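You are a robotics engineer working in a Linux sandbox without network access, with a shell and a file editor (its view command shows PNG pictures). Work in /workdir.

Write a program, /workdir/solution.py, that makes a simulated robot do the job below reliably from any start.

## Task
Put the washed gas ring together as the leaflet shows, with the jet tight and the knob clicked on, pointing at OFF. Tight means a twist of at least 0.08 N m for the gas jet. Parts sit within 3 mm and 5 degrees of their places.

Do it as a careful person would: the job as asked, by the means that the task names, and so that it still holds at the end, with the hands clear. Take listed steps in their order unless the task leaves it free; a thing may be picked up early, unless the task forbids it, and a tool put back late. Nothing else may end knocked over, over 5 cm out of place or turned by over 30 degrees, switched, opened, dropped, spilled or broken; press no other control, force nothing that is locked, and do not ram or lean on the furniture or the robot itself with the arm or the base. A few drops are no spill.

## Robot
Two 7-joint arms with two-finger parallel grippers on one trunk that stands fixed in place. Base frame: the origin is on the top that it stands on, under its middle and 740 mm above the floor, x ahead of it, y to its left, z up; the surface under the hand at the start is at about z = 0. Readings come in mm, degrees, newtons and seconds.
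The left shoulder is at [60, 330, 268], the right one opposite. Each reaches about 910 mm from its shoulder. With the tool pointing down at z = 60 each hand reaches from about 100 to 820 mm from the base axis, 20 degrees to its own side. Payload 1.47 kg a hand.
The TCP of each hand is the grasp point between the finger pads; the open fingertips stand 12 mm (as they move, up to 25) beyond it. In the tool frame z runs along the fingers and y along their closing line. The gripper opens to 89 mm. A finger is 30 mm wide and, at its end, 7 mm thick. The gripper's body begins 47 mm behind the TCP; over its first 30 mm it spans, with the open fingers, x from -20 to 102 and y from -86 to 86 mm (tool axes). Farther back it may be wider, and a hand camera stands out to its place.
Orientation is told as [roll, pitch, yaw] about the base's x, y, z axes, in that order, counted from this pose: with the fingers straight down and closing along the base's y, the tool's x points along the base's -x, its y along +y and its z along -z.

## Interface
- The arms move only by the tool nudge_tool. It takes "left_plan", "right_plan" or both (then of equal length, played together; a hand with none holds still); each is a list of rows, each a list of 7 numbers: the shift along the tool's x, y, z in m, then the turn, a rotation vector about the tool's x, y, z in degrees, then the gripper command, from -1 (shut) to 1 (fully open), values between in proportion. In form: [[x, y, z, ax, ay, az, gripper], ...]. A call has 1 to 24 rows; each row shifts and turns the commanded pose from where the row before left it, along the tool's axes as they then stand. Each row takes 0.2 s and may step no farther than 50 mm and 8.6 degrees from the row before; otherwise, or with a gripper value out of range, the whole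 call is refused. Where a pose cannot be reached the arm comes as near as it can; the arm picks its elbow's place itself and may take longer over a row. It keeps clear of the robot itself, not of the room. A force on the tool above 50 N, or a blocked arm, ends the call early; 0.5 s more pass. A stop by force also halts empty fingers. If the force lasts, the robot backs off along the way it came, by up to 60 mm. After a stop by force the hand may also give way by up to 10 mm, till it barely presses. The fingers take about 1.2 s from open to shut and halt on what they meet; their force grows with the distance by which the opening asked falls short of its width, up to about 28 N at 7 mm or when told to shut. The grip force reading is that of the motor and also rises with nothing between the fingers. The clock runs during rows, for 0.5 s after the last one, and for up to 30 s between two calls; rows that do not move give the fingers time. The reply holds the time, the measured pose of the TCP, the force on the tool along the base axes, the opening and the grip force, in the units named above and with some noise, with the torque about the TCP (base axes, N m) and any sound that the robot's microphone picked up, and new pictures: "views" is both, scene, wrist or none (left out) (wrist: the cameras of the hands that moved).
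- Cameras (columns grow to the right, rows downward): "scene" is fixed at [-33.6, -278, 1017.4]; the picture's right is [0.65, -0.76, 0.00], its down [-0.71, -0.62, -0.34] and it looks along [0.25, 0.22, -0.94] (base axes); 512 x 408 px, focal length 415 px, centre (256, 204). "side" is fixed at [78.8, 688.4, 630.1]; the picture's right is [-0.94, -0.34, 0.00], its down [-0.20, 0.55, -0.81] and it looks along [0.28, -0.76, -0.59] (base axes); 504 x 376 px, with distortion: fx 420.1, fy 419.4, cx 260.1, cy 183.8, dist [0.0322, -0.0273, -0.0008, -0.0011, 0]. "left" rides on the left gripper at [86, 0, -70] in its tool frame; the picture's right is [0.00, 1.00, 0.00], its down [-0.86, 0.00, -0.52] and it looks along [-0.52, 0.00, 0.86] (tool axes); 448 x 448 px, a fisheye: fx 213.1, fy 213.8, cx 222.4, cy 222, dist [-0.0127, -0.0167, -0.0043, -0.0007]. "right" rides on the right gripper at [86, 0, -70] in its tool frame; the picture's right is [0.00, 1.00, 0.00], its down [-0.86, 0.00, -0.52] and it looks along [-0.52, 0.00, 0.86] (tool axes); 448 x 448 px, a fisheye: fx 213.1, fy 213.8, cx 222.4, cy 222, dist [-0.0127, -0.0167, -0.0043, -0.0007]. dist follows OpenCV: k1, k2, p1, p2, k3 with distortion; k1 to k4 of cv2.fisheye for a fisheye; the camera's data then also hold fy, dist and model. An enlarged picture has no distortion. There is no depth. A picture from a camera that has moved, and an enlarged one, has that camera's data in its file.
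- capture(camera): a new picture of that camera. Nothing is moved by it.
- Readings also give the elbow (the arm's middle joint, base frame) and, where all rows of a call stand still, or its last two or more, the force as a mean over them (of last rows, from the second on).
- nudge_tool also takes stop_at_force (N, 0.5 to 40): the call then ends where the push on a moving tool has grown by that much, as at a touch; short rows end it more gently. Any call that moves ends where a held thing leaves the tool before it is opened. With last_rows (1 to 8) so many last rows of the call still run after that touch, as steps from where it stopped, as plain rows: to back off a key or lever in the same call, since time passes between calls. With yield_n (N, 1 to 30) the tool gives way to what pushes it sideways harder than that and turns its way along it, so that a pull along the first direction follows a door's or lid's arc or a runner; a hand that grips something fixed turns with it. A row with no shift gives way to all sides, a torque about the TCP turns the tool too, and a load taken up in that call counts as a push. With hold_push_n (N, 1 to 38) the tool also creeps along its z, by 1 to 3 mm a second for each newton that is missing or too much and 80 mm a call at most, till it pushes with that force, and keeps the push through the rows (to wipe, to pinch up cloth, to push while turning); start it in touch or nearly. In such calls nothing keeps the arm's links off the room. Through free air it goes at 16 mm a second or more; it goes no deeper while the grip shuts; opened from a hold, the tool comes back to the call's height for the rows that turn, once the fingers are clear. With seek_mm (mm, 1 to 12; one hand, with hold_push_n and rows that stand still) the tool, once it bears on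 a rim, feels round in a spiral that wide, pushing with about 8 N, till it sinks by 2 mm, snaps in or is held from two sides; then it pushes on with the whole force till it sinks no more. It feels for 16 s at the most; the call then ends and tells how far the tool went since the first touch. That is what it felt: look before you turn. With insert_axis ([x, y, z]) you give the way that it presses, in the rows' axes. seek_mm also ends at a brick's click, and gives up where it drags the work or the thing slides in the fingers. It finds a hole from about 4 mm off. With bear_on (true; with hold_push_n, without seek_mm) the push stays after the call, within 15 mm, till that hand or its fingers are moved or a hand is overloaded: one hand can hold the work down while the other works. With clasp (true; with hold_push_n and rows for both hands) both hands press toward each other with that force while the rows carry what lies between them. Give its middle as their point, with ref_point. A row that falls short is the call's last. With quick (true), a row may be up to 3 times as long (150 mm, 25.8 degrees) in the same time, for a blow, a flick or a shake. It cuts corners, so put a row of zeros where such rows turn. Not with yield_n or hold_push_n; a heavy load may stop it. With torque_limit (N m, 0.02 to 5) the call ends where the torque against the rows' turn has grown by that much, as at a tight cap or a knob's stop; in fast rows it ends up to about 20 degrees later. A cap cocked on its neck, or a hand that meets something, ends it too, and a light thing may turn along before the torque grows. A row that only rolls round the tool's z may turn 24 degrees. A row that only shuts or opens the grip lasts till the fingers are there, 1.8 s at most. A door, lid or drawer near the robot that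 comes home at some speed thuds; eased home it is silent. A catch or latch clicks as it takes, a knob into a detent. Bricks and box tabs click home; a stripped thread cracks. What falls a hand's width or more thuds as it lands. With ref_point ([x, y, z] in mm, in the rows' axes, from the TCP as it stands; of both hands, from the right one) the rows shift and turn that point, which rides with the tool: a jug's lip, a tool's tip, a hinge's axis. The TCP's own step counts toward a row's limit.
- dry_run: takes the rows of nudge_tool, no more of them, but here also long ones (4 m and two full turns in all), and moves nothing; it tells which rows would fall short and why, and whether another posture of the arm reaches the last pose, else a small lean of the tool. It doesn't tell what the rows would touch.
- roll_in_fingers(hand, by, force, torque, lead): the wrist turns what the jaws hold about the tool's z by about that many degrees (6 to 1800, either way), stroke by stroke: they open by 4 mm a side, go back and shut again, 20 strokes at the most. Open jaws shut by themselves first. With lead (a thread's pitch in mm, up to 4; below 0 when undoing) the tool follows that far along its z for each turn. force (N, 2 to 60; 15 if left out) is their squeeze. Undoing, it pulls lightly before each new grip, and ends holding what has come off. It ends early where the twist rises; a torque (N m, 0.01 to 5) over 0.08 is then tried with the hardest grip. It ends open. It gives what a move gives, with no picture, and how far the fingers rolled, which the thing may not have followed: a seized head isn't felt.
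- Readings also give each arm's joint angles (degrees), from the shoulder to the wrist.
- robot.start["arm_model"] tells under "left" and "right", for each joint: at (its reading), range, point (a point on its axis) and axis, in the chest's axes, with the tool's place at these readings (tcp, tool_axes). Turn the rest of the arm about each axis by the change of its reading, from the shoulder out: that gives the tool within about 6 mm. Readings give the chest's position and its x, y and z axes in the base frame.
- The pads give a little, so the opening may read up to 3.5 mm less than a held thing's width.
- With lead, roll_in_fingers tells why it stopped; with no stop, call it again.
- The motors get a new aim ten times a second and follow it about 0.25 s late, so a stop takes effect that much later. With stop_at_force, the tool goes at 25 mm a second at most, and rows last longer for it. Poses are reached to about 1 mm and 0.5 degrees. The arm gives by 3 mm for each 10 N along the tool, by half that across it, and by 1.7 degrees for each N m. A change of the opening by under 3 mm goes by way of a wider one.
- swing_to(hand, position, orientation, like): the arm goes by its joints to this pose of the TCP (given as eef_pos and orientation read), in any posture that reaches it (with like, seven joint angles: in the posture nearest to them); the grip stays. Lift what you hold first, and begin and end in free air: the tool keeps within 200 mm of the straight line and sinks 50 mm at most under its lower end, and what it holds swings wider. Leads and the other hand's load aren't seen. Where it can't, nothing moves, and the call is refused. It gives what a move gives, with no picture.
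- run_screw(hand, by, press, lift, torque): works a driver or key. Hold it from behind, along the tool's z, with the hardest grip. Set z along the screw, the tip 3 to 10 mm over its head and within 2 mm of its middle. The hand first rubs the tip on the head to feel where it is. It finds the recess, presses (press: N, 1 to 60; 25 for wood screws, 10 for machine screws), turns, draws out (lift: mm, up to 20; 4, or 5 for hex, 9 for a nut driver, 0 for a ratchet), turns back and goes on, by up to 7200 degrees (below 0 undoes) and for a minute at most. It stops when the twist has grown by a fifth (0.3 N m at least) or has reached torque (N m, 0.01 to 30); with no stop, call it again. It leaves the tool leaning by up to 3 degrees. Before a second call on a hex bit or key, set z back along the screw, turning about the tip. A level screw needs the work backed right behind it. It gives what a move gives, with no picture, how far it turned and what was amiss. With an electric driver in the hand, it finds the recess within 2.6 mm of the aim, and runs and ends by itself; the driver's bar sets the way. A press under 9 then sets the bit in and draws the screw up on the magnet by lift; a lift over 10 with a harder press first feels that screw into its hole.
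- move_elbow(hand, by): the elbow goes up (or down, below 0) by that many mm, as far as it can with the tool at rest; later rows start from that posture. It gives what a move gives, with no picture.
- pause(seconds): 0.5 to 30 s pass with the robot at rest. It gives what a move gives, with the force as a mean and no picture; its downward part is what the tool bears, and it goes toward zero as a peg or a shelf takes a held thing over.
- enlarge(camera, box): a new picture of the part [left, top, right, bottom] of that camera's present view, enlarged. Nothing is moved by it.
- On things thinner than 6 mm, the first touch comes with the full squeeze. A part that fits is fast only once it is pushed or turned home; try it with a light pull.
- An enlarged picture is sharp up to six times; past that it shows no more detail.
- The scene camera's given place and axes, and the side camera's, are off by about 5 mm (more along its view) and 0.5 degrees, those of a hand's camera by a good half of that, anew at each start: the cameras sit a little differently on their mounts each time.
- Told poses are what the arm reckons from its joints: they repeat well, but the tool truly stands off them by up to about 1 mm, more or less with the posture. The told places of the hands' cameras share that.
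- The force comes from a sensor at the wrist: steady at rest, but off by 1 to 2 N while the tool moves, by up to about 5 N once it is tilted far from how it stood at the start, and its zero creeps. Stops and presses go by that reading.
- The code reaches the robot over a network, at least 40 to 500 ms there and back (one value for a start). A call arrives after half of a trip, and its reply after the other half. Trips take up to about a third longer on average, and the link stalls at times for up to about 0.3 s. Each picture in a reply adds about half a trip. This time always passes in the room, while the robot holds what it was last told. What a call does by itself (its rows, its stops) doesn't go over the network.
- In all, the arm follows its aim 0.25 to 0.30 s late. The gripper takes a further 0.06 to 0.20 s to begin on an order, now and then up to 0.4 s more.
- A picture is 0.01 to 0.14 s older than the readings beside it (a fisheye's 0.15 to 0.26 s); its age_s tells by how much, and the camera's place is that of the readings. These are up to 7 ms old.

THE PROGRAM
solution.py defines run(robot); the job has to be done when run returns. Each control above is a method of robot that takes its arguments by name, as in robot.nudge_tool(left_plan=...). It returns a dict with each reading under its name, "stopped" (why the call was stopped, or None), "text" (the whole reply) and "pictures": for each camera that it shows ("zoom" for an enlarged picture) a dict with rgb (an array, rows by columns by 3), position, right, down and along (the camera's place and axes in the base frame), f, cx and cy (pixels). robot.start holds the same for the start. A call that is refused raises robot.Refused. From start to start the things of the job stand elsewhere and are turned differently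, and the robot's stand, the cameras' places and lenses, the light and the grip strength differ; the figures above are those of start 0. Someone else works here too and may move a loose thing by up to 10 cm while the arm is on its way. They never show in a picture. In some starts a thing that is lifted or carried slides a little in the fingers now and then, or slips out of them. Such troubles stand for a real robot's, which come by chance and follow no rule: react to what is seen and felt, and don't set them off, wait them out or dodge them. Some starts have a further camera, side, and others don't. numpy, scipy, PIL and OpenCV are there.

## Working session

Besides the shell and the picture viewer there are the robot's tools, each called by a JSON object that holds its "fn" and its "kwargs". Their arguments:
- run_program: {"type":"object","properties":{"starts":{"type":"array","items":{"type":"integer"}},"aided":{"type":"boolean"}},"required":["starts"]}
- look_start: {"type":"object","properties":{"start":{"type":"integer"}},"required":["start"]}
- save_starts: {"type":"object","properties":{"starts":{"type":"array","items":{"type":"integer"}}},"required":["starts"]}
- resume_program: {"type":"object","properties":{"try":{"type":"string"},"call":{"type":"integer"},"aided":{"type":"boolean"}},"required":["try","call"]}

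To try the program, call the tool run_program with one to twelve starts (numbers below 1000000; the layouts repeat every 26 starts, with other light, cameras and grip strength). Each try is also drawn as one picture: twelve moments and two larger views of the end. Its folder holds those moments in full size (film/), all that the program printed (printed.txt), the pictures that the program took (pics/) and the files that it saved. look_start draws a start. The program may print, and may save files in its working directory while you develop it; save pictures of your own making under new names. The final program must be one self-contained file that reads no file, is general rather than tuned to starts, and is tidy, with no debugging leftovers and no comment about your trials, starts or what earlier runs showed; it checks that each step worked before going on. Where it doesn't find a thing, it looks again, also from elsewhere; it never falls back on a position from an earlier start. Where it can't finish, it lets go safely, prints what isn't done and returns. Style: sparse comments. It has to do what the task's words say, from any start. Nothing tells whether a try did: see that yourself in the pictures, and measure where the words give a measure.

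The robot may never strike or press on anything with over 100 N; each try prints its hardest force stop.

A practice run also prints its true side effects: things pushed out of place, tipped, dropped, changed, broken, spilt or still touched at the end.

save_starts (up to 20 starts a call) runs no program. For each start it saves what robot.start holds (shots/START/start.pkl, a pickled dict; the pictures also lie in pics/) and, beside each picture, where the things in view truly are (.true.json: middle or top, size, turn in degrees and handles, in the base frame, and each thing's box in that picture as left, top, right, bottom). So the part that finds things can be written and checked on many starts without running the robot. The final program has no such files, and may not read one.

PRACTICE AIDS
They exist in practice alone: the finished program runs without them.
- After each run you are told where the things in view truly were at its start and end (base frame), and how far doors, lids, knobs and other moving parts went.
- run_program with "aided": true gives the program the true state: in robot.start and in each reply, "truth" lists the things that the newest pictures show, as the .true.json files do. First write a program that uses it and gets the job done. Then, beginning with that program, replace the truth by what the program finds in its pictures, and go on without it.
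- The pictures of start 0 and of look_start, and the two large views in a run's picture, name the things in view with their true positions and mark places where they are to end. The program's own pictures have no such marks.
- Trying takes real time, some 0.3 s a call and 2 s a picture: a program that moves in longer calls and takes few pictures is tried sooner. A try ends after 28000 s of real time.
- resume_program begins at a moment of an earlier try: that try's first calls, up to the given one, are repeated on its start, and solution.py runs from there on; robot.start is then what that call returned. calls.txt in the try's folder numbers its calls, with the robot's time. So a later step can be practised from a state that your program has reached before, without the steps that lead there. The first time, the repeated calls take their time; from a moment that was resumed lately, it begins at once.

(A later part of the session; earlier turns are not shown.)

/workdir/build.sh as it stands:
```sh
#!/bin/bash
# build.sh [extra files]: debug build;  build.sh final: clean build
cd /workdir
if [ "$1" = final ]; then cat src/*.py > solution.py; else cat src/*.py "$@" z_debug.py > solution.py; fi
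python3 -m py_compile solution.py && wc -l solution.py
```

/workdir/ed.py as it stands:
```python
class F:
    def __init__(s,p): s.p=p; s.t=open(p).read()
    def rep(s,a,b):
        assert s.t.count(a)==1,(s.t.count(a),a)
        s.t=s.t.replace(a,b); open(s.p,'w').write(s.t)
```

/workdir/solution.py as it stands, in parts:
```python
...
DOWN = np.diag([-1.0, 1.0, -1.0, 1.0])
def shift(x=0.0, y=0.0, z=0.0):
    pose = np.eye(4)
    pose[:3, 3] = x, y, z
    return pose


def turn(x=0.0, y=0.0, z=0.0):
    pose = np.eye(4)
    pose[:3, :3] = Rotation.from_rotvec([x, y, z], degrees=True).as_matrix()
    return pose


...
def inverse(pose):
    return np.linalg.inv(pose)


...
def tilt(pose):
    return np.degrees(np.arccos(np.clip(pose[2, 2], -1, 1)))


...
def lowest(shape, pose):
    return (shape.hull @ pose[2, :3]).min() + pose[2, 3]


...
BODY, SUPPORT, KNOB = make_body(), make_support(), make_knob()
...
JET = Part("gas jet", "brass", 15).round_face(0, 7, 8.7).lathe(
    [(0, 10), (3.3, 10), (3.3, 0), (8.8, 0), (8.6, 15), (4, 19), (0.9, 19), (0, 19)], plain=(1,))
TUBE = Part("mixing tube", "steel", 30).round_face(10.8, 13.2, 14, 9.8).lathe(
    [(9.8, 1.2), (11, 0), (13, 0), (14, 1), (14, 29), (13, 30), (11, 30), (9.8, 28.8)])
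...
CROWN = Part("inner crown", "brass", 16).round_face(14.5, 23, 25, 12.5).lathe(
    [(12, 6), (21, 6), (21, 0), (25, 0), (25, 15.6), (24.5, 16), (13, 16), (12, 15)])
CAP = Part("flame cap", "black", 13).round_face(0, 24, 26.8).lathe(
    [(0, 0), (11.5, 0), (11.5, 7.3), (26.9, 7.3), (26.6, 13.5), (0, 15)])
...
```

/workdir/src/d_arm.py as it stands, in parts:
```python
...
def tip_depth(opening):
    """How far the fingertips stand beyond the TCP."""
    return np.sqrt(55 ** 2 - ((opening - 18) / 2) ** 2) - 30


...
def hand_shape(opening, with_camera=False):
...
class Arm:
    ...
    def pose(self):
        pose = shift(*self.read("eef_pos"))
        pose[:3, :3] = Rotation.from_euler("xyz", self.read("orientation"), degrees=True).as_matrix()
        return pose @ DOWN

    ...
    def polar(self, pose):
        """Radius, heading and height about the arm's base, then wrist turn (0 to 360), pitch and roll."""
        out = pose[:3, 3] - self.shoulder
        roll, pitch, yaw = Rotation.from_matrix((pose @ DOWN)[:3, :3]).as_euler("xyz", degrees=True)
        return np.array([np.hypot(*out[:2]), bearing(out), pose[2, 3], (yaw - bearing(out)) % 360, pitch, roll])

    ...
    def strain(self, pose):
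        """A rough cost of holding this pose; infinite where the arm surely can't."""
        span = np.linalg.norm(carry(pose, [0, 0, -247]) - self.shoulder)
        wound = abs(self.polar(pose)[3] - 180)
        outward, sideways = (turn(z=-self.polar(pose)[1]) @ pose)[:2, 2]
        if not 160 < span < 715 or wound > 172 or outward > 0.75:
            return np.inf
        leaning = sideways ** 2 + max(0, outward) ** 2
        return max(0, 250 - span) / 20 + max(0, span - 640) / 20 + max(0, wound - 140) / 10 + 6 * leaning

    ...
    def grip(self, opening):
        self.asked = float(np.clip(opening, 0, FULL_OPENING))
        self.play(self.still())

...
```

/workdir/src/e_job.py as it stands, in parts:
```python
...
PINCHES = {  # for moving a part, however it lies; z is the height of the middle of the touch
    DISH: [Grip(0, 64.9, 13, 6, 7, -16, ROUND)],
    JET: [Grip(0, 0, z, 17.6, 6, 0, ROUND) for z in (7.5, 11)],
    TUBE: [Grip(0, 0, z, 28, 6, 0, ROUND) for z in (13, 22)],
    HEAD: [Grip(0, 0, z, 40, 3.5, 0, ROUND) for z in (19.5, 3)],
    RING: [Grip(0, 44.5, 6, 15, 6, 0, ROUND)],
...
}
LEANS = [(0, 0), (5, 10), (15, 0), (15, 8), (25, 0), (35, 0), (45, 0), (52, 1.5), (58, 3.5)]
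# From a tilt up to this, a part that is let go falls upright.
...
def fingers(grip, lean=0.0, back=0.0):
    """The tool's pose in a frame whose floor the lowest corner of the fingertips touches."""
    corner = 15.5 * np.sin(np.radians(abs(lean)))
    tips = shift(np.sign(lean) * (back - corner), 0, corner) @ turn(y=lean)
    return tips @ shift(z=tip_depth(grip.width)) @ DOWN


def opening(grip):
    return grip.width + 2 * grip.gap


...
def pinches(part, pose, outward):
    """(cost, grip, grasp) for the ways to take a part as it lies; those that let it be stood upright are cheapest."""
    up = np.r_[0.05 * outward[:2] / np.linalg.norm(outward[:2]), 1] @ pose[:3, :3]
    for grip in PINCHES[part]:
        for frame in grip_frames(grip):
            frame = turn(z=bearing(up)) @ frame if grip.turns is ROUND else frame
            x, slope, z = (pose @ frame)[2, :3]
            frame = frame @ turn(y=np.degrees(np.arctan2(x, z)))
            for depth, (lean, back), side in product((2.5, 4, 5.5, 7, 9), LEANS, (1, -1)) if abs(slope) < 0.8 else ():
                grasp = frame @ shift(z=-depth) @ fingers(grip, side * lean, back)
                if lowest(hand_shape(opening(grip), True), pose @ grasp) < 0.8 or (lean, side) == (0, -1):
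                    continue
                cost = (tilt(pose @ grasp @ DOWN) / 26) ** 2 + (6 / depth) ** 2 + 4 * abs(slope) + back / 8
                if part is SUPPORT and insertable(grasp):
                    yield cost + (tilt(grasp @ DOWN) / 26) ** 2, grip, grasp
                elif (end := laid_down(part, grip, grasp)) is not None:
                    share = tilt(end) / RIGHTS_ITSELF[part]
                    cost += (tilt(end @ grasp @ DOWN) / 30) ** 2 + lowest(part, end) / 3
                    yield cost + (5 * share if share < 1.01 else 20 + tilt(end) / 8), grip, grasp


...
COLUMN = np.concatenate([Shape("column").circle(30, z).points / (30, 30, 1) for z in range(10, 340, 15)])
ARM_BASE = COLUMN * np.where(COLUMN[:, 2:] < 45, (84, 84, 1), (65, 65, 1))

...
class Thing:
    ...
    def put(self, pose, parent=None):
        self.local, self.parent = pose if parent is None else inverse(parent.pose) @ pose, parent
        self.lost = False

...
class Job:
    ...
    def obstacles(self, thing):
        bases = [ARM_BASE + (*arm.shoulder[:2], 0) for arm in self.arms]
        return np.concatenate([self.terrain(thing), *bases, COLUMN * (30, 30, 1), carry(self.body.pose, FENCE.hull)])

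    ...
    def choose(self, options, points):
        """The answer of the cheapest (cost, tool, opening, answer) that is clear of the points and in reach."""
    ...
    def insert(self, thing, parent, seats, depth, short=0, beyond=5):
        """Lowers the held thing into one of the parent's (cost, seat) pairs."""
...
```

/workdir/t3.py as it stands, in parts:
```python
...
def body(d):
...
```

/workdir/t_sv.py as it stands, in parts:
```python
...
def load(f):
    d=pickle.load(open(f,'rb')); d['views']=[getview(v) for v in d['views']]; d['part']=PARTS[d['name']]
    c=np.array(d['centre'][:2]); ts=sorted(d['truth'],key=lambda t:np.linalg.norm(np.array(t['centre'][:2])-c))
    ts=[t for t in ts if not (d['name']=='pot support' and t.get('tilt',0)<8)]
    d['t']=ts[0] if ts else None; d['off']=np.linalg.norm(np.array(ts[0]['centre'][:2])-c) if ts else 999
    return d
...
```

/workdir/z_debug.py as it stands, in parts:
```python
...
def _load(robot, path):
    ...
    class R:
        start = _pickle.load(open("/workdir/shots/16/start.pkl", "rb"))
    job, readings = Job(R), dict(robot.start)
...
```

```bash
cd /workdir && python3 - <<'E'
import sys; sys.path.insert(0,'/workdir')
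from ed import F
F('src/d_arm.py').rep("if not 160 < span < 715 or","if not 182 < span < 715 or")
F('src/d_arm.py').rep('''"""A rough cost of holding this pose; infinite where the arm surely can't."""''','''"""A rough cost of holding this pose; infinite where the arm can't, or only with its elbow hanging low."""''')
F('src/e_job.py').rep("(84, 84, 1)","(70, 70, 1)")
F('src/e_job.py').rep("LEANS = [(0, 0), (5, 10), (15, 0), (15, 8), (25, 0), (35, 0)","LEANS = [(0, 0), (5, 10), (15, 0), (25, 0), (25, 5), (35, 0)")
F('src/e_job.py').rep('''                grasp = frame @ shift(z=-depth) @ fingers(grip, side * lean, back)
                if lowest(hand_shape(opening(grip), True), pose @ grasp) < 0.8 or (lean, side) == (0, -1):
                    continue
''','''                grasp = frame @ shift(z=-depth) @ fingers(grip, side * lean, back)
                bite = tip_depth(grip.width) - (inverse(grasp) @ frame)[2, 3]
                if lowest(hand_shape(opening(grip), True), pose @ grasp) < 0.8 or bite < 1 or (lean, side) == (0, -1):
                    continue
''')
E
./build.sh final && cat > /tmp/t.py <<'E'
import sys,pickle; sys.path.insert(0,'/workdir')
from solution import *
import solution as S
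g=PINCHES[CAP][0]
for lean,back in LEANS:
    print(lean,back,[round(tip_depth(54)-inverse(shift(z=-d)@fingers(g,lean,back))[2,3],1) for d in (2.5,4,5.5,7,9)])
class R: start=pickle.load(open('/workdir/shots/16/start.pkl','rb'))
job=Job(R); job.body.put(shift(362,-25,0)); arm=job.arm
print(arm.shoulder)
for part in (CAP,CROWN,JET,TUBE,KNOB):
  th=[t for t in job.things if t.part is part][0]
  for r in (120,105,95,88,82):
    th.put(shift(*arm.shoulder[:2])@turn(z=97)@shift(r))
    seen=[]
    def cf(poses):
        t=poses[-1]; p=arm.polar(t); seen.append(f"[r{p[0]:.0f} z{p[2]:.0f} wr{p[3]:.0f} tilt{tilt(t@DOWN):.0f}]"); return len(seen)>3
    arm.can_follow=cf
    job.choose([(c,th.pose@gr,opening(g),0) for c,g,gr in pinches(part,th.pose,th.middle-arm.shoulder)],job.obstacles(th))
    print(part.name,r,*seen)
  th.local=None
E
python3 /tmp/t.py
```

```text
1650 solution.py
0 0 [np.float64(2.5), np.float64(4.0), np.float64(5.5), np.float64(7.0), np.float64(9.0)]
5 10 [np.float64(0.4), np.float64(1.9), np.float64(3.4), np.float64(4.9), np.float64(6.9)]
15 0 [np.float64(-0.4), np.float64(1.0), np.float64(2.5), np.float64(3.9), np.float64(5.9)]
25 0 [np.float64(-0.9), np.float64(0.5), np.float64(1.8), np.float64(3.2), np.float64(5.0)]
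25 5 [np.float64(-3.0), np.float64(-1.7), np.float64(-0.3), np.float64(1.1), np.float64(2.9)]
35 0 [np.float64(-0.1), np.float64(1.1), np.float64(2.3), np.float64(3.6), np.float64(5.2)]
45 0 [np.float64(1.8), np.float64(2.8), np.float64(3.9), np.float64(4.9), np.float64(6.4)]
52 1.5 [np.float64(2.5), np.float64(3.4), np.float64(4.3), np.float64(5.2), np.float64(6.5)]
58 3.5 [np.float64(2.5), np.float64(3.3), np.float64(4.1), np.float64(4.9), np.float64(6.0)]
[  60.1 -330.   268. ]
flame cap 120 [r122 z28 wr151 tilt25] [r123 z28 wr151 tilt35] [r122 z27 wr165 tilt15] [r123 z28 wr44 tilt35]
flame cap 105 [r112 z28 wr152 tilt25] [r108 z28 wr151 tilt35] [r107 z31 wr151 tilt25] [r107 z28 wr209 tilt25]
flame cap 95 [r98 z30 wr165 tilt25] [r98 z28 wr195 tilt25] [r102 z28 wr152 tilt25] [r102 z28 wr208 tilt25]
flame cap 88 [r91 z28 wr180 tilt25] [r95 z28 wr166 tilt25] [r95 z28 wr194 tilt25]
flame cap 82 [r90 z28 wr180 tilt25] [r85 z31 wr180 tilt25] [r89 z28 wr194 tilt25]
inner crown 120 [r123 z28 wr151 tilt25] [r124 z28 wr151 tilt35] [r122 z27 wr165 tilt15] [r123 z28 wr44 tilt35]
inner crown 105 [r112 z28 wr152 tilt25] [r109 z28 wr151 tilt35] [r108 z28 wr209 tilt25] [r111 z28 wr138 tilt25]
inner crown 95 [r98 z30 wr165 tilt25] [r98 z28 wr195 tilt25] [r102 z28 wr152 tilt25] [r102 z28 wr208 tilt25]
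inner crown 88 [r91 z28 wr180 tilt25] [r96 z28 wr166 tilt25] [r96 z28 wr194 tilt25]
inner crown 82 [r90 z28 wr180 tilt25]
gas jet 120 [r123 z31 wr151 tilt25] [r125 z31 wr151 tilt35] [r122 z30 wr165 tilt15] [r123 z31 wr136 tilt25]
gas jet 105 [r110 z31 wr151 tilt35] [r108 z31 wr151 tilt25] [r109 z31 wr137 tilt35] [r108 z31 wr137 tilt25]
gas jet 95 [r99 z33 wr166 tilt25] [r103 z33 wr153 tilt25] [r103 z33 wr207 tilt25] [r102 z33 wr139 tilt25]
gas jet 88 [r97 z33 wr166 tilt25] [r97 z33 wr194 tilt25] [r92 z33 wr180 tilt25] [r96 z31 wr207 tilt25]
gas jet 82 [r91 z33 wr180 tilt25]
mixing tube 120 [r123 z33 wr151 tilt25] [r123 z42 wr151 tilt25] [r125 z42 wr151 tilt35] [r125 z33 wr151 tilt35]
mixing tube 105 [r113 z33 wr152 tilt25] [r113 z42 wr152 tilt25] [r110 z42 wr151 tilt35] [r110 z33 wr151 tilt35]
mixing tube 95 [r99 z33 wr166 tilt25] [r103 z33 wr152 tilt25] [r103 z33 wr208 tilt25] [r99 z46 wr166 tilt25]
mixing tube 88 [r97 z33 wr166 tilt25] [r97 z33 wr194 tilt25] [r92 z33 wr180 tilt25] [r92 z46 wr180 tilt25]
mixing tube 82 [r91 z33 wr180 tilt25] [r91 z44 wr180 tilt25]
gas knob 120 [r122 z39 wr180 tilt15] [r122 z27 wr165 tilt15] [r124 z30 wr151 tilt35] [r122 z27 wr195 tilt15]
gas knob 105 [r109 z30 wr151 tilt35] [r109 z30 wr137 tilt35] [r109 z30 wr223 tilt35] [r110 z29 wr332 tilt45]
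gas knob 95
gas knob 88
gas knob 82
```

```bash
cd /workdir && python3 - <<'E'
import sys; sys.path.insert(0,'/workdir')
from ed import F
F('src/e_job.py').rep('''                bite = tip_depth(grip.width) - (inverse(grasp) @ frame)[2, 3]
                if lowest(hand_shape(opening(grip), True), pose @ grasp) < 0.8 or bite < 1 or (lean, side) == (0, -1):
                    continue
''','''                shallow = (inverse(grasp) @ frame)[2, 3] > tip_depth(grip.width) + 0.2
                if shallow or (lean, side) == (0, -1) or lowest(hand_shape(opening(grip), True), pose @ grasp) < 0.8:
                    continue
''')
E
./build.sh final && python3 /tmp/t.py | grep "knob\|cap" && ./build.sh && python3 -c "
for l in (14,0,4,5,6,7,10,12,21,22,25,18): print(l,[n for n in range(312,400) if n%26==l])"
```

```text
1650 solution.py
flame cap 120 [r122 z28 wr151 tilt25] [r123 z28 wr151 tilt35] [r122 z27 wr165 tilt15] [r123 z28 wr44 tilt35]
flame cap 105 [r112 z28 wr152 tilt25] [r108 z28 wr151 tilt35] [r107 z31 wr151 tilt25] [r107 z28 wr209 tilt25]
flame cap 95 [r98 z30 wr165 tilt25] [r98 z28 wr195 tilt25] [r102 z28 wr152 tilt25] [r102 z28 wr208 tilt25]
flame cap 88 [r91 z28 wr180 tilt25] [r95 z28 wr166 tilt25] [r95 z28 wr194 tilt25]
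flame cap 82 [r90 z28 wr180 tilt25] [r85 z31 wr180 tilt25] [r89 z28 wr194 tilt25]
gas knob 120 [r122 z39 wr180 tilt15] [r122 z27 wr165 tilt15] [r123 z30 wr151 tilt25] [r124 z30 wr151 tilt35]
gas knob 105 [r109 z30 wr151 tilt35] [r108 z30 wr151 tilt25] [r108 z30 wr209 tilt25] [r108 z30 wr136 tilt25]
gas knob 95 [r99 z30 wr166 tilt25] [r99 z30 wr194 tilt25]
gas knob 88 [r92 z30 wr180 tilt25]
gas knob 82 [r86 z30 wr180 tilt25]
1934 solution.py
14 [326, 352, 378]
0 [312, 338, 364, 390]
4 [316, 342, 368, 394]
5 [317, 343, 369, 395]
6 [318, 344, 370, 396]
7 [319, 345, 371, 397]
10 [322, 348, 374]
12 [324, 350, 376]
21 [333, 359, 385]
22 [334, 360, 386]
25 [337, 363, 389]
18 [330, 356, 382]
```

{"fn": "run_program", "kwargs": {"starts": [326,312,316,317,318,319,322,324,333,334,337,330]}}

```text
start 326: the program ran to its end; ended at 948 s after 534 calls; force stops 0; side effects: none; picture: runs/046_start326/film.png
truly, at the start (base frame, mm): spill dish middle [391.0, 231.0, 10.0], turned -94.0 degrees; mixing tube middle [160.0, -68.0, 15.0], turned -53.0 degrees; burner head middle [381.0, -208.0, 12.0], turned -85.0 degrees; flame ring middle [215.0, 163.0, 6.0], turned 156.0 degrees; ring cover middle [227.0, -209.0, 7.0], turned -101.0 degrees; inner crown middle [97.0, -22.0, 8.0], turned 98.0 degrees; flame cap middle [47.0, -226.0, 8.0], turned 120.0 degrees; pot support middle [201.0, -338.0, 47.0], turned -87.0 degrees; pot support middle [247.0, -335.0, 47.0], turned -87.0 degrees; pot support middle [293.0, -333.0, 47.0], turned -87.0 degrees; pot support middle [339.0, -330.0, 47.0], turned -87.0 degrees; gas jet middle [53.0, 93.0, 10.0], turned -125.0 degrees; gas knob middle [133.0, 46.0, 13.0], turned 68.0 degrees; gas ring body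 middle [352.0, -25.0, 38.0], turned -90.0 degrees; leaflet middle [584.0, -25.0, 133.0], turned -90.0 degrees; blue draining holder middle [270.0, -337.0, 16.0], turned -87.0 degrees
truly, at the end (base frame, mm): spill dish middle [363.0, -24.0, 68.0], turned 140.0 degrees; mixing tube middle [362.0, -25.0, 79.0], turned -68.0 degrees; burner head middle [363.0, -25.0, 86.0], turned -52.0 degrees; flame ring middle [363.0, -25.0, 93.0], turned 112.0 degrees; ring cover middle [363.0, -25.0, 101.0], turned -86.0 degrees; inner crown middle [362.0, -25.0, 100.0], turned 69.0 degrees; flame cap middle [362.0, -25.0, 110.0], turned 91.0 degrees; pot support middle [314.0, -73.0, 92.0], turned -135.0 degrees; pot support middle [314.0, 23.0, 92.0], turned 135.0 degrees; pot support middle [410.0, -73.0, 92.0], turned -45.0 degrees; pot support middle [410.0, 23.0, 92.0], turned 45.0 degrees; gas jet middle [362.0, -25.0, 74.0], turned 165.0 degrees; gas knob middle [250.0, -25.0, 73.0], turned -90.0 degrees; mill spindle middle [138.0, -647.0, 88.0], turned -90.0 degrees; foil-wrapped potato middle [293.0, 490.0, 24.0], turned 6.0 degrees; blue roasting pan middle [330.0, 715.0, 26.0], turned -90.0 degrees
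The gas ring is together.

start 312: the program ran to its end; ended at 702 s after 411 calls; force stops 0; side effects: none; picture: runs/046_start312/film.png
truly, at the start (base frame, mm): spill dish middle [453.0, 150.0, 10.0], turned -88.0 degrees; mixing tube middle [257.0, 91.0, 15.0], turned -151.0 degrees; burner head middle [466.0, -260.0, 12.0], turned -86.0 degrees; flame ring middle [267.0, 232.0, 6.0], turned -88.0 degrees; ring cover middle [316.0, -265.0, 7.0], turned -90.0 degrees; inner crown middle [229.0, -367.0, 8.0], turned 1.0 degrees; flame cap middle [123.0, -212.0, 8.0], turned 114.0 degrees; pot support middle [296.0, -389.0, 47.0], turned -85.0 degrees; pot support middle [342.0, -385.0, 47.0], turned -85.0 degrees; pot support middle [387.0, -381.0, 47.0], turned -85.0 degrees; pot support middle [433.0, -377.0, 47.0], turned -85.0 degrees; gas jet middle [215.0, 7.0, 10.0], turned -77.0 degrees; gas knob middle [103.0, 8.0, 13.0], turned 134.0 degrees; gas ring body middle [402.0, -75.0, 38.0], turned -90.0 degrees; leaflet middle [640.0, -92.0, 133.0], turned -90.0 degrees; blue draining holder middle [365.0, -387.0, 16.0], turned -85.0 degrees
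truly, at the end (base frame, mm): spill dish middle [412.0, -75.0, 68.0], turned -105.0 degrees; mixing tube middle [412.0, -75.0, 79.0], turned 164.0 degrees; burner head middle [412.0, -75.0, 86.0], turned -57.0 degrees; flame ring middle [412.0, -75.0, 93.0], turned -133.0 degrees; ring cover middle [412.0, -75.0, 101.0], turned -75.0 degrees; inner crown middle [412.0, -75.0, 100.0], turned 91.0 degrees; flame cap middle [412.0, -75.0, 110.0], turned 84.0 degrees; pot support middle [364.0, -123.0, 92.0], turned -135.0 degrees; pot support middle [364.0, -27.0, 92.0], turned 135.0 degrees; pot support middle [460.0, -123.0, 92.0], turned -45.0 degrees; pot support middle [460.0, -27.0, 92.0], turned 45.0 degrees; gas jet middle [412.0, -75.0, 74.0], turned -107.0 degrees; gas knob middle [300.0, -75.0, 73.0], turned -90.0 degrees; blue roasting pan middle [380.0, 665.0, 26.0], turned -90.0 degrees; mill spindle middle [188.0, -697.0, 88.0], turned -90.0 degrees; foil-wrapped potato middle [343.0, 440.0, 24.0], turned 6.0 degrees
The gas ring is together.

start 316: the program ran to its end; ended at 657 s after 380 calls; force stops 0; side effects: none; picture: runs/046_start316/film.png
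truly, at the start (base frame, mm): spill dish middle [440.0, 154.0, 10.0], turned -98.0 degrees; mixing tube middle [94.0, -231.0, 15.0], turned -29.0 degrees; burner head middle [457.0, -255.0, 12.0], turned -82.0 degrees; flame ring middle [264.0, 213.0, 6.0], turned 160.0 degrees; ring cover middle [316.0, -265.0, 7.0], turned -90.0 degrees; inner crown middle [140.0, -145.0, 8.0], turned -24.0 degrees; flame cap middle [193.0, -36.0, 8.0], turned 158.0 degrees; pot support middle [246.0, -376.0, 47.0], turned -87.0 degrees; pot support middle [292.0, -374.0, 47.0], turned -87.0 degrees; pot support middle [338.0, -372.0, 47.0], turned -87.0 degrees; pot support middle [384.0, -369.0, 47.0], turned -87.0 degrees; gas jet middle [172.0, 50.0, 10.0], turned -151.0 degrees; gas knob middle [103.0, 82.0, 13.0], turned 40.0 degrees; gas ring body middle [402.0, -75.0, 38.0], turned -90.0 degrees; leaflet middle [634.0, -75.0, 133.0], turned -90.0 degrees; foil-wrapped potato middle [343.0, 354.0, 24.0], turned 12.0 degrees
truly, at the end (base frame, mm): spill dish middle [413.0, -74.0, 68.0], turned -174.0 degrees; mixing tube middle [412.0, -75.0, 79.0], turned -74.0 degrees; burner head middle [412.0, -75.0, 86.0], turned -52.0 degrees; flame ring middle [412.0, -75.0, 93.0], turned 116.0 degrees; ring cover middle [413.0, -74.0, 101.0], turned -76.0 degrees; inner crown middle [412.0, -75.0, 100.0], turned -101.0 degrees; flame cap middle [412.0, -74.0, 110.0], turned 128.0 degrees; pot support middle [364.0, -123.0, 93.0], turned -135.0 degrees; pot support middle [364.0, -27.0, 92.0], turned 135.0 degrees; pot support middle [460.0, -123.0, 92.0], turned -45.0 degrees; pot support middle [460.0, -27.0, 92.0], turned 45.0 degrees; gas jet middle [412.0, -75.0,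 74.0], turned 149.0 degrees; gas knob middle [300.0, -75.0, 73.0], turned -90.0 degrees; blue roasting pan middle [380.0, 665.0, 26.0], turned -90.0 degrees; mill spindle middle [188.0, -697.0, 88.0], turned -90.0 degrees; foil-wrapped potato middle [343.0, 440.0, 24.0], turned 6.0 degrees
The gas ring is together.

start 317: the program ran to its end; ended at 907 s after 461 calls; force stops 0; side effects: none; picture: runs/046_start317/film.png
truly, at the start (base frame, mm): spill dish middle [435.0, 213.0, 10.0], turned 87.0 degrees; mixing tube middle [244.0, -225.0, 15.0], turned -145.0 degrees; burner head middle [577.0, -330.0, 12.0], turned 76.0 degrees; flame ring middle [266.0, 229.0, 6.0], turned -155.0 degrees; ring cover middle [343.0, -205.0, 7.0], turned -84.0 degrees; inner crown middle [125.0, -133.0, 8.0], turned 59.0 degrees; flame cap middle [205.0, 85.0, 8.0], turned -28.0 degrees; pot support middle [180.0, -338.0, 47.0], turned -91.0 degrees; pot support middle [226.0, -339.0, 47.0], turned -91.0 degrees; pot support middle [272.0, -339.0, 47.0], turned -91.0 degrees; pot support middle [318.0, -340.0, 47.0], turned -91.0 degrees; gas jet middle [182.0, 21.0, 10.0], turned 65.0 degrees; gas knob middle [117.0, 145.0, 13.0], turned -19.0 degrees; gas ring body middle [402.0, -25.0, 38.0], turned -90.0 degrees; foil-wrapped potato middle [343.0, 404.0, 24.0], turned 12.0 degrees; leaflet middle [634.0, -25.0, 133.0], turned -90.0 degrees
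truly, at the end (base frame, mm): spill dish middle [412.0, -25.0, 68.0], turned 72.0 degrees; mixing tube middle [412.0, -25.0, 79.0], turned -131.0 degrees; burner head middle [412.0, -25.0, 86.0], turned 121.0 degrees; flame ring middle [413.0, -25.0, 93.0], turned 174.0 degrees; ring cover middle [412.0, -25.0, 101.0], turned -69.0 degrees; inner crown middle [412.0, -25.0, 100.0], turned 45.0 degrees; flame cap middle [412.0, -24.0, 110.0], turned -73.0 degrees; pot support middle [364.0, -72.0, 92.0], turned -134.0 degrees; pot support middle [364.0, 23.0, 92.0], turned 135.0 degrees; pot support middle [460.0, -73.0, 92.0], turned -45.0 degrees; pot support middle [460.0, 23.0, 92.0], turned 45.0 degrees; gas jet middle [412.0, -25.0, 74.0], turned 34.0 degrees; gas knob middle [300.0, -25.0, 73.0], turned -90.0 degrees; foil-wrapped potato middle [343.0, 490.0, 24.0], turned 6.0 degrees; mill spindle middle [188.0, -647.0, 88.0], turned -90.0 degrees; blue roasting pan middle [380.0, 715.0, 26.0], turned -90.0 degrees
The gas ring is together.

start 318: the program ran to its end; ended at 1000 s after 933 calls; force stops 0; side effects: none; picture: runs/046_start318/film.png
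truly, at the start (base frame, mm): spill dish middle [422.0, -135.0, 10.0], turned -97.0 degrees; mixing tube middle [265.0, -220.0, 15.0], turned 151.0 degrees; burner head middle [457.0, -564.0, 12.0], turned -85.0 degrees; flame ring middle [243.0, -75.0, 6.0], turned -179.0 degrees; ring cover middle [311.0, -567.0, 7.0], turned -97.0 degrees; inner crown middle [187.0, -443.0, 8.0], turned -147.0 degrees; flame cap middle [87.0, -594.0, 8.0], turned 127.0 degrees; pot support middle [274.0, -689.0, 47.0], turned -87.0 degrees; pot support middle [320.0, -687.0, 47.0], turned -87.0 degrees; pot support middle [366.0, -685.0, 47.0], turned -87.0 degrees; pot support middle [412.0, -682.0, 47.0], turned -87.0 degrees; gas jet middle [164.0, -330.0, 10.0], turned -76.0 degrees; gas knob middle [158.0, -259.0, 13.0], turned 76.0 degrees; top nut middle [130.0, -837.0, 9.0], turned -90.0 degrees; white mill head middle [218.0, -823.0, 17.0], turned -90.0 degrees; foil-wrapped potato middle [343.0, 54.0, 24.0], turned 12.0 degrees
truly, at the end (base frame, mm): spill dish middle [413.0, -375.0, 68.0], turned -157.0 degrees; mixing tube middle [265.0, -220.0, 15.0], turned 151.0 degrees; burner head middle [457.0, -564.0, 12.0], turned -85.0 degrees; flame ring middle [243.0, -75.0, 6.0], turned -179.0 degrees; ring cover middle [311.0, -567.0, 7.0], turned -97.0 degrees; inner crown middle [187.0, -443.0, 8.0], turned -147.0 degrees; flame cap middle [87.0, -594.0, 8.0], turned 127.0 degrees; pot support middle [274.0, -689.0, 47.0], turned -87.0 degrees; pot support middle [320.0, -687.0, 47.0], turned -87.0 degrees; pot support middle [366.0, -685.0, 47.0], turned -87.0 degrees; pot support middle [412.0, -682.0, 47.0], turned -87.0 degrees; gas jet middle [164.0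, -330.0, 10.0], turned -76.0 degrees; gas knob middle [158.0, -259.0, 13.0], turned 76.0 degrees; top nut middle [130.0, -837.0, 9.0], turned -90.0 degrees; white mill head middle [218.0, -823.0, 17.0], turned -90.0 degrees; salt grinding ring middle [113.0, -917.0, 8.0], turned -90.0 degrees
Stopped: cannot reach the gas jet. Not fitted: gas jet, mixing tube, burner head, flame ring, ring cover, inner crown, flame cap, pot support, pot support, pot support, pot support, gas knob

start 319: the program ran to its end; ended at 771 s after 416 calls; force stops 0; side effects: none; picture: runs/046_start319/film.png
truly, at the start (base frame, mm): spill dish middle [434.0, 184.0, 10.0], turned 75.0 degrees; mixing tube middle [222.0, -35.0, 15.0], turned 65.0 degrees; burner head middle [458.0, -261.0, 12.0], turned -100.0 degrees; flame ring middle [276.0, 196.0, 6.0], turned 89.0 degrees; ring cover middle [317.0, -266.0, 7.0], turned -93.0 degrees; inner crown middle [169.0, -351.0, 8.0], turned 146.0 degrees; flame cap middle [105.0, -129.0, 8.0], turned -102.0 degrees; pot support middle [306.0, -382.0, 47.0], turned -86.0 degrees; pot support middle [352.0, -378.0, 47.0], turned -86.0 degrees; pot support middle [398.0, -375.0, 47.0], turned -86.0 degrees; pot support middle [444.0, -372.0, 47.0], turned -86.0 degrees; gas jet middle [263.0, 87.0, 10.0], turned 148.0 degrees; gas knob middle [178.0, 128.0, 13.0], turned -134.0 degrees; gas ring body middle [402.0, -75.0, 38.0], turned -90.0 degrees; leaflet middle [634.0, -75.0, 133.0], turned -90.0 degrees; blue draining holder middle [375.0, -380.0, 16.0], turned -86.0 degrees
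truly, at the end (base frame, mm): spill dish middle [412.0, -74.0, 68.0], turned 62.0 degrees; mixing tube middle [412.0, -75.0, 79.0], turned 35.0 degrees; burner head middle [412.0, -74.0, 86.0], turned -69.0 degrees; flame ring middle [412.0, -74.0, 93.0], turned 46.0 degrees; ring cover middle [413.0, -75.0, 101.0], turned -77.0 degrees; inner crown middle [412.0, -75.0, 100.0], turned 160.0 degrees; flame cap middle [413.0, -74.0, 110.0], turned -162.0 degrees; pot support middle [364.0, -123.0, 92.0], turned -135.0 degrees; pot support middle [364.0, -26.0, 93.0], turned 135.0 degrees; pot support middle [460.0, -122.0, 92.0], turned -45.0 degrees; pot support middle [460.0, -27.0, 92.0], turned 45.0 degrees; gas jet middle [412.0, -75.0, 74.0], turned 133.0 degrees; gas knob middle [300.0, -75.0, 73.0], turned -90.0 degrees; blue roasting pan middle [380.0, 665.0, 26.0], turned -90.0 degrees; mill spindle middle [188.0, -697.0, 88.0], turned -90.0 degrees; foil-wrapped potato middle [343.0, 440.0, 24.0], turned 6.0 degrees
The gas ring is together.

start 322: the program ran to its end; ended at 878 s after 576 calls; force stops 0; side effects: none; picture: runs/046_start322/film.png
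truly, at the start (base frame, mm): spill dish middle [441.0, -132.0, 10.0], turned -88.0 degrees; mixing tube middle [109.0, -464.0, 15.0], turned -40.0 degrees; burner head middle [466.0, -553.0, 12.0], turned -93.0 degrees; flame ring middle [283.0, -69.0, 6.0], turned 111.0 degrees; ring cover middle [112.0, -572.0, 7.0], turned 174.0 degrees; inner crown middle [219.0, -380.0, 8.0], turned -75.0 degrees; flame cap middle [221.0, -559.0, 8.0], turned 172.0 degrees; pot support middle [275.0, -665.0, 47.0], turned -92.0 degrees; pot support middle [321.0, -666.0, 47.0], turned -92.0 degrees; pot support middle [367.0, -668.0, 47.0], turned -92.0 degrees; pot support middle [413.0, -669.0, 47.0], turned -92.0 degrees; gas jet middle [158.0, -320.0, 10.0], turned 103.0 degrees; gas knob middle [202.0, -211.0, 13.0], turned -110.0 degrees; foil-wrapped potato middle [343.0, 54.0, 24.0], turned 12.0 degrees; top nut middle [130.0, -837.0, 9.0], turned -90.0 degrees; white mill head middle [218.0, -823.0, 17.0], turned -90.0 degrees
truly, at the end (base frame, mm): spill dish middle [413.0, -375.0, 68.0], turned -133.0 degrees; mixing tube middle [109.0, -464.0, 15.0], turned -40.0 degrees; burner head middle [466.0, -553.0, 12.0], turned -93.0 degrees; flame ring middle [283.0, -69.0, 6.0], turned 111.0 degrees; ring cover middle [112.0, -572.0, 7.0], turned 174.0 degrees; inner crown middle [219.0, -380.0, 8.0], turned -75.0 degrees; flame cap middle [221.0, -559.0, 8.0], turned 172.0 degrees; pot support middle [275.0, -665.0, 47.0], turned -92.0 degrees; pot support middle [321.0, -666.0, 47.0], turned -92.0 degrees; pot support middle [367.0, -668.0, 47.0], turned -92.0 degrees; pot support middle [413.0, -669.0, 47.0], turned -92.0 degrees; gas jet middle [158.0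, -320.0, 10.0], turned 103.0 degrees; gas knob middle [202.0, -211.0, 13.0], turned -110.0 degrees; top nut middle [130.0, -837.0, 9.0], turned -90.0 degrees; white mill head middle [218.0, -823.0, 17.0], turned -90.0 degrees; salt grinding ring middle [113.0, -917.0, 8.0], turned -90.0 degrees
Stopped: the right arm cannot reach its aim. Not fitted: gas jet, mixing tube, burner head, flame ring, ring cover, inner crown, flame cap, pot support, pot support, pot support, pot support, gas knob

start 324: the program ran to its end; ended at 849 s after 466 calls; force stops 0; side effects: none; picture: runs/046_start324/film.png
truly, at the start (base frame, mm): spill dish middle [359.0, 269.0, 10.0], turned 102.0 degrees; mixing tube middle [156.0, -218.0, 15.0], turned -123.0 degrees; burner head middle [400.0, -206.0, 12.0], turned -83.0 degrees; flame ring middle [198.0, 211.0, 6.0], turned -100.0 degrees; ring cover middle [257.0, -203.0, 7.0], turned 174.0 degrees; inner crown middle [140.0, 46.0, 8.0], turned -71.0 degrees; flame cap middle [66.0, -179.0, 8.0], turned 94.0 degrees; pot support middle [172.0, -316.0, 47.0], turned -99.0 degrees; pot support middle [218.0, -323.0, 47.0], turned -99.0 degrees; pot support middle [263.0, -331.0, 47.0], turned -99.0 degrees; pot support middle [309.0, -338.0, 47.0], turned -99.0 degrees; gas jet middle [156.0, 112.0, 10.0], turned 41.0 degrees; gas knob middle [28.0, 120.0, 13.0], turned 136.0 degrees; gas ring body middle [352.0, -25.0, 38.0], turned -90.0 degrees; leaflet middle [584.0, -25.0, 133.0], turned -90.0 degrees; blue draining holder middle [240.0, -331.0, 16.0], turned -99.0 degrees
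truly, at the end (base frame, mm): spill dish middle [362.0, -26.0, 68.0], turned 89.0 degrees; mixing tube middle [362.0, -24.0, 79.0], turned -151.0 degrees; burner head middle [362.0, -25.0, 86.0], turned -53.0 degrees; flame ring middle [363.0, -25.0, 93.0], turned -145.0 degrees; ring cover middle [363.0, -25.0, 101.0], turned -171.0 degrees; inner crown middle [362.0, -25.0, 100.0], turned -102.0 degrees; flame cap middle [363.0, -25.0, 110.0], turned 64.0 degrees; pot support middle [314.0, -73.0, 92.0], turned -135.0 degrees; pot support middle [314.0, 23.0, 92.0], turned 135.0 degrees; pot support middle [410.0, -73.0, 92.0], turned -45.0 degrees; pot support middle [410.0, 23.0, 92.0], turned 45.0 degrees; gas jet middle [362.0, -25.0, 74.0], turned -4.0 degrees; gas knob middle [250.0, -25.0, 73.0], turned -90.0 degrees; mill spindle middle [138.0, -647.0, 88.0], turned -90.0 degrees; foil-wrapped potato middle [293.0, 490.0, 24.0], turned 6.0 degrees; blue roasting pan middle [330.0, 715.0, 26.0], turned -90.0 degrees
The gas ring is together.

start 333: the program ran to its end; ended at 730 s after 415 calls; force stops 0; side effects: none; picture: runs/046_start333/film.png
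truly, at the start (base frame, mm): spill dish middle [346.0, 211.0, 10.0], turned -81.0 degrees; mixing tube middle [85.0, 5.0, 15.0], turned 159.0 degrees; burner head middle [371.0, -214.0, 12.0], turned -89.0 degrees; flame ring middle [193.0, 177.0, 6.0], turned 176.0 degrees; ring cover middle [241.0, -212.0, 7.0], turned -86.0 degrees; inner crown middle [152.0, -15.0, 8.0], turned -169.0 degrees; flame cap middle [56.0, -217.0, 8.0], turned 27.0 degrees; pot support middle [211.0, -328.0, 47.0], turned -86.0 degrees; pot support middle [257.0, -325.0, 47.0], turned -86.0 degrees; pot support middle [303.0, -322.0, 47.0], turned -86.0 degrees; pot support middle [349.0, -319.0, 47.0], turned -86.0 degrees; gas jet middle [165.0, 53.0, 10.0], turned 24.0 degrees; gas knob middle [84.0, 98.0, 13.0], turned 21.0 degrees; gas ring body middle [352.0, -25.0, 38.0], turned -90.0 degrees; leaflet middle [584.0, -25.0, 133.0], turned -90.0 degrees; blue draining holder middle [280.0, -327.0, 16.0], turned -86.0 degrees
truly, at the end (base frame, mm): spill dish middle [362.0, -25.0, 68.0], turned -95.0 degrees; mixing tube middle [362.0, -24.0, 79.0], turned 160.0 degrees; burner head middle [363.0, -25.0, 86.0], turned -59.0 degrees; flame ring middle [363.0, -25.0, 93.0], turned 131.0 degrees; ring cover middle [363.0, -25.0, 101.0], turned -72.0 degrees; inner crown middle [362.0, -25.0, 100.0], turned 163.0 degrees; flame cap middle [362.0, -25.0, 110.0], turned -18.0 degrees; pot support middle [314.0, -73.0, 92.0], turned -135.0 degrees; pot support middle [314.0, 23.0, 92.0], turned 135.0 degrees; pot support middle [410.0, -73.0, 92.0], turned -45.0 degrees; pot support middle [410.0, 23.0, 92.0], turned 45.0 degrees; gas jet middle [362.0, -25.0, 74.0], turned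 -20.0 degrees; gas knob middle [250.0, -25.0, 73.0], turned -90.0 degrees; mill spindle middle [138.0, -647.0, 88.0], turned -90.0 degrees; foil-wrapped potato middle [293.0, 490.0, 24.0], turned 6.0 degrees; blue roasting pan middle [330.0, 715.0, 26.0], turned -90.0 degrees
The gas ring is together.

start 334: the program ran to its end; ended at 1184 s after 597 calls; force stops 0; side effects: none; picture: runs/046_start334/film.png
truly, at the start (base frame, mm): spill dish middle [365.0, 220.0, 10.0], turned 158.0 degrees; mixing tube middle [83.0, 138.0, 15.0], turned 113.0 degrees; burner head middle [377.0, -223.0, 12.0], turned -97.0 degrees; flame ring middle [203.0, 246.0, 6.0], turned -173.0 degrees; ring cover middle [248.0, -219.0, 7.0], turned -89.0 degrees; inner crown middle [81.0, -63.0, 8.0], turned 91.0 degrees; flame cap middle [106.0, -205.0, 8.0], turned 169.0 degrees; pot support middle [207.0, -329.0, 47.0], turned -93.0 degrees; pot support middle [253.0, -331.0, 47.0], turned -93.0 degrees; pot support middle [299.0, -333.0, 47.0], turned -93.0 degrees; pot support middle [345.0, -335.0, 47.0], turned -93.0 degrees; gas jet middle [223.0, 128.0, 10.0], turned 127.0 degrees; gas knob middle [164.0, 134.0, 13.0], turned -14.0 degrees; potato rack middle [458.0, 447.0, 28.0], turned -90.0 degrees; foil-wrapped potato middle [293.0, 404.0, 24.0], turned 12.0 degrees; gas ring body middle [352.0, -25.0, 38.0], turned -90.0 degrees
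truly, at the end (base frame, mm): spill dish middle [361.0, -25.0, 68.0], turned 142.0 degrees; mixing tube middle [362.0, -25.0, 79.0], turned 54.0 degrees; burner head middle [363.0, -24.0, 86.0], turned -70.0 degrees; flame ring middle [363.0, -24.0, 93.0], turned 156.0 degrees; ring cover middle [362.0, -24.0, 101.0], turned -75.0 degrees; inner crown middle [363.0, -25.0, 100.0], turned 62.0 degrees; flame cap middle [363.0, -25.0, 110.0], turned 154.0 degrees; pot support middle [314.0, -73.0, 93.0], turned -135.0 degrees; pot support middle [314.0, 23.0, 92.0], turned 135.0 degrees; pot support middle [410.0, -73.0, 92.0], turned -45.0 degrees; pot support middle [410.0, 23.0, 92.0], turned 45.0 degrees; gas jet middle [362.0, -25.0, 74.0], turned 98.0 degrees; gas knob middle [250.0, -25.0, 73.0], turned -90.0 degrees; mill spindle middle [138.0, -647.0, 88.0], turned -90.0 degrees; foil-wrapped potato middle [293.0, 490.0, 24.0], turned 6.0 degrees; blue roasting pan middle [330.0, 715.0, 26.0], turned -90.0 degrees
The gas ring is together.

start 337: the program ran to its end; ended at 747 s after 442 calls; force stops 0; side effects: none; picture: runs/046_start337/film.png
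truly, at the start (base frame, mm): spill dish middle [444.0, -99.0, 10.0], turned -176.0 degrees; mixing tube middle [234.0, -476.0, 15.0], turned -176.0 degrees; burner head middle [412.0, -561.0, 12.0], turned -97.0 degrees; flame ring middle [287.0, -116.0, 6.0], turned -178.0 degrees; ring cover middle [272.0, -572.0, 7.0], turned -95.0 degrees; inner crown middle [163.0, -379.0, 8.0], turned -31.0 degrees; flame cap middle [119.0, -600.0, 8.0], turned -77.0 degrees; pot support middle [269.0, -679.0, 47.0], turned -90.0 degrees; pot support middle [315.0, -679.0, 47.0], turned -90.0 degrees; pot support middle [361.0, -679.0, 47.0], turned -90.0 degrees; pot support middle [407.0, -679.0, 47.0], turned -90.0 degrees; gas jet middle [142.0, -266.0, 10.0], turned 50.0 degrees; gas knob middle [225.0, -232.0, 13.0], turned 26.0 degrees; foil-wrapped potato middle [343.0, 54.0, 24.0], turned 12.0 degrees; potato rack middle [508.0, 97.0, 28.0], turned -90.0 degrees; top nut middle [130.0, -837.0, 9.0], turned -90.0 degrees
truly, at the end (base frame, mm): spill dish middle [413.0, -375.0, 68.0], turned 140.0 degrees; mixing tube middle [413.0, -375.0, 79.0], turned -161.0 degrees; burner head middle [413.0, -375.0, 86.0], turned -67.0 degrees; flame ring middle [413.0, -375.0, 93.0], turned 137.0 degrees; ring cover middle [413.0, -376.0, 101.0], turned -49.0 degrees; inner crown middle [412.0, -375.0, 100.0], turned -61.0 degrees; flame cap middle [412.0, -375.0, 110.0], turned -32.0 degrees; pot support middle [364.0, -423.0, 92.0], turned -135.0 degrees; pot support middle [364.0, -327.0, 92.0], turned 135.0 degrees; pot support middle [460.0, -422.0, 92.0], turned -45.0 degrees; pot support middle [460.0, -327.0, 92.0], turned 45.0 degrees; gas jet middle [412.0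, -375.0, 74.0], turned 6.0 degrees; gas knob middle [300.0, -375.0, 73.0], turned -90.0 degrees; top nut middle [130.0, -837.0, 9.0], turned -90.0 degrees; white mill head middle [218.0, -823.0, 17.0], turned -90.0 degrees; blue roasting pan middle [380.0, 365.0, 26.0], turned -90.0 degrees
The gas ring is together.

start 330: the program ran to its end; ended at 836 s after 499 calls; force stops 0; side effects: none; picture: runs/046_start330/film.png
truly, at the start (base frame, mm): spill dish middle [395.0, 270.0, 10.0], turned -84.0 degrees; mixing tube middle [170.0, -16.0, 15.0], turned -41.0 degrees; burner head middle [406.0, -202.0, 12.0], turned -84.0 degrees; flame ring middle [233.0, 180.0, 6.0], turned 106.0 degrees; ring cover middle [260.0, -208.0, 7.0], turned -87.0 degrees; inner crown middle [101.0, -153.0, 8.0], turned 97.0 degrees; flame cap middle [115.0, -229.0, 8.0], turned -170.0 degrees; pot support middle [247.0, -319.0, 47.0], turned -93.0 degrees; pot support middle [293.0, -321.0, 47.0], turned -93.0 degrees; pot support middle [338.0, -324.0, 47.0], turned -93.0 degrees; pot support middle [384.0, -327.0, 47.0], turned -93.0 degrees; gas jet middle [118.0, -47.0, 10.0], turned 98.0 degrees; gas knob middle [55.0, 122.0, 13.0], turned 176.0 degrees; gas ring body middle [352.0, -25.0, 38.0], turned -90.0 degrees; leaflet middle [588.0, 13.0, 133.0], turned -90.0 degrees; blue draining holder middle [315.0, -326.0, 16.0], turned -93.0 degrees
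truly, at the end (base frame, mm): spill dish middle [361.0, -25.0, 68.0], turned -99.0 degrees; mixing tube middle [363.0, -25.0, 79.0], turned -59.0 degrees; burner head middle [363.0, -25.0, 86.0], turned -55.0 degrees; flame ring middle [363.0, -25.0, 93.0], turned 61.0 degrees; ring cover middle [363.0, -26.0, 101.0], turned -73.0 degrees; inner crown middle [363.0, -25.0, 100.0], turned 85.0 degrees; flame cap middle [363.0, -25.0, 110.0], turned 175.0 degrees; pot support middle [314.0, -73.0, 93.0], turned -135.0 degrees; pot support middle [314.0, 23.0, 92.0], turned 135.0 degrees; pot support middle [410.0, -73.0, 92.0], turned -45.0 degrees; pot support middle [410.0, 23.0, 92.0], turned 45.0 degrees; gas jet middle [362.0, -25.0, 74.0], turned 68.0 degrees; gas knob middle [250.0, -25.0, 73.0], turned -90.0 degrees; mill spindle middle [138.0, -647.0, 88.0], turned -90.0 degrees; foil-wrapped potato middle [293.0, 490.0, 24.0], turned 6.0 degrees; blue roasting pan middle [330.0, 715.0, 26.0], turned -90.0 degrees
The gas ring is together.
```

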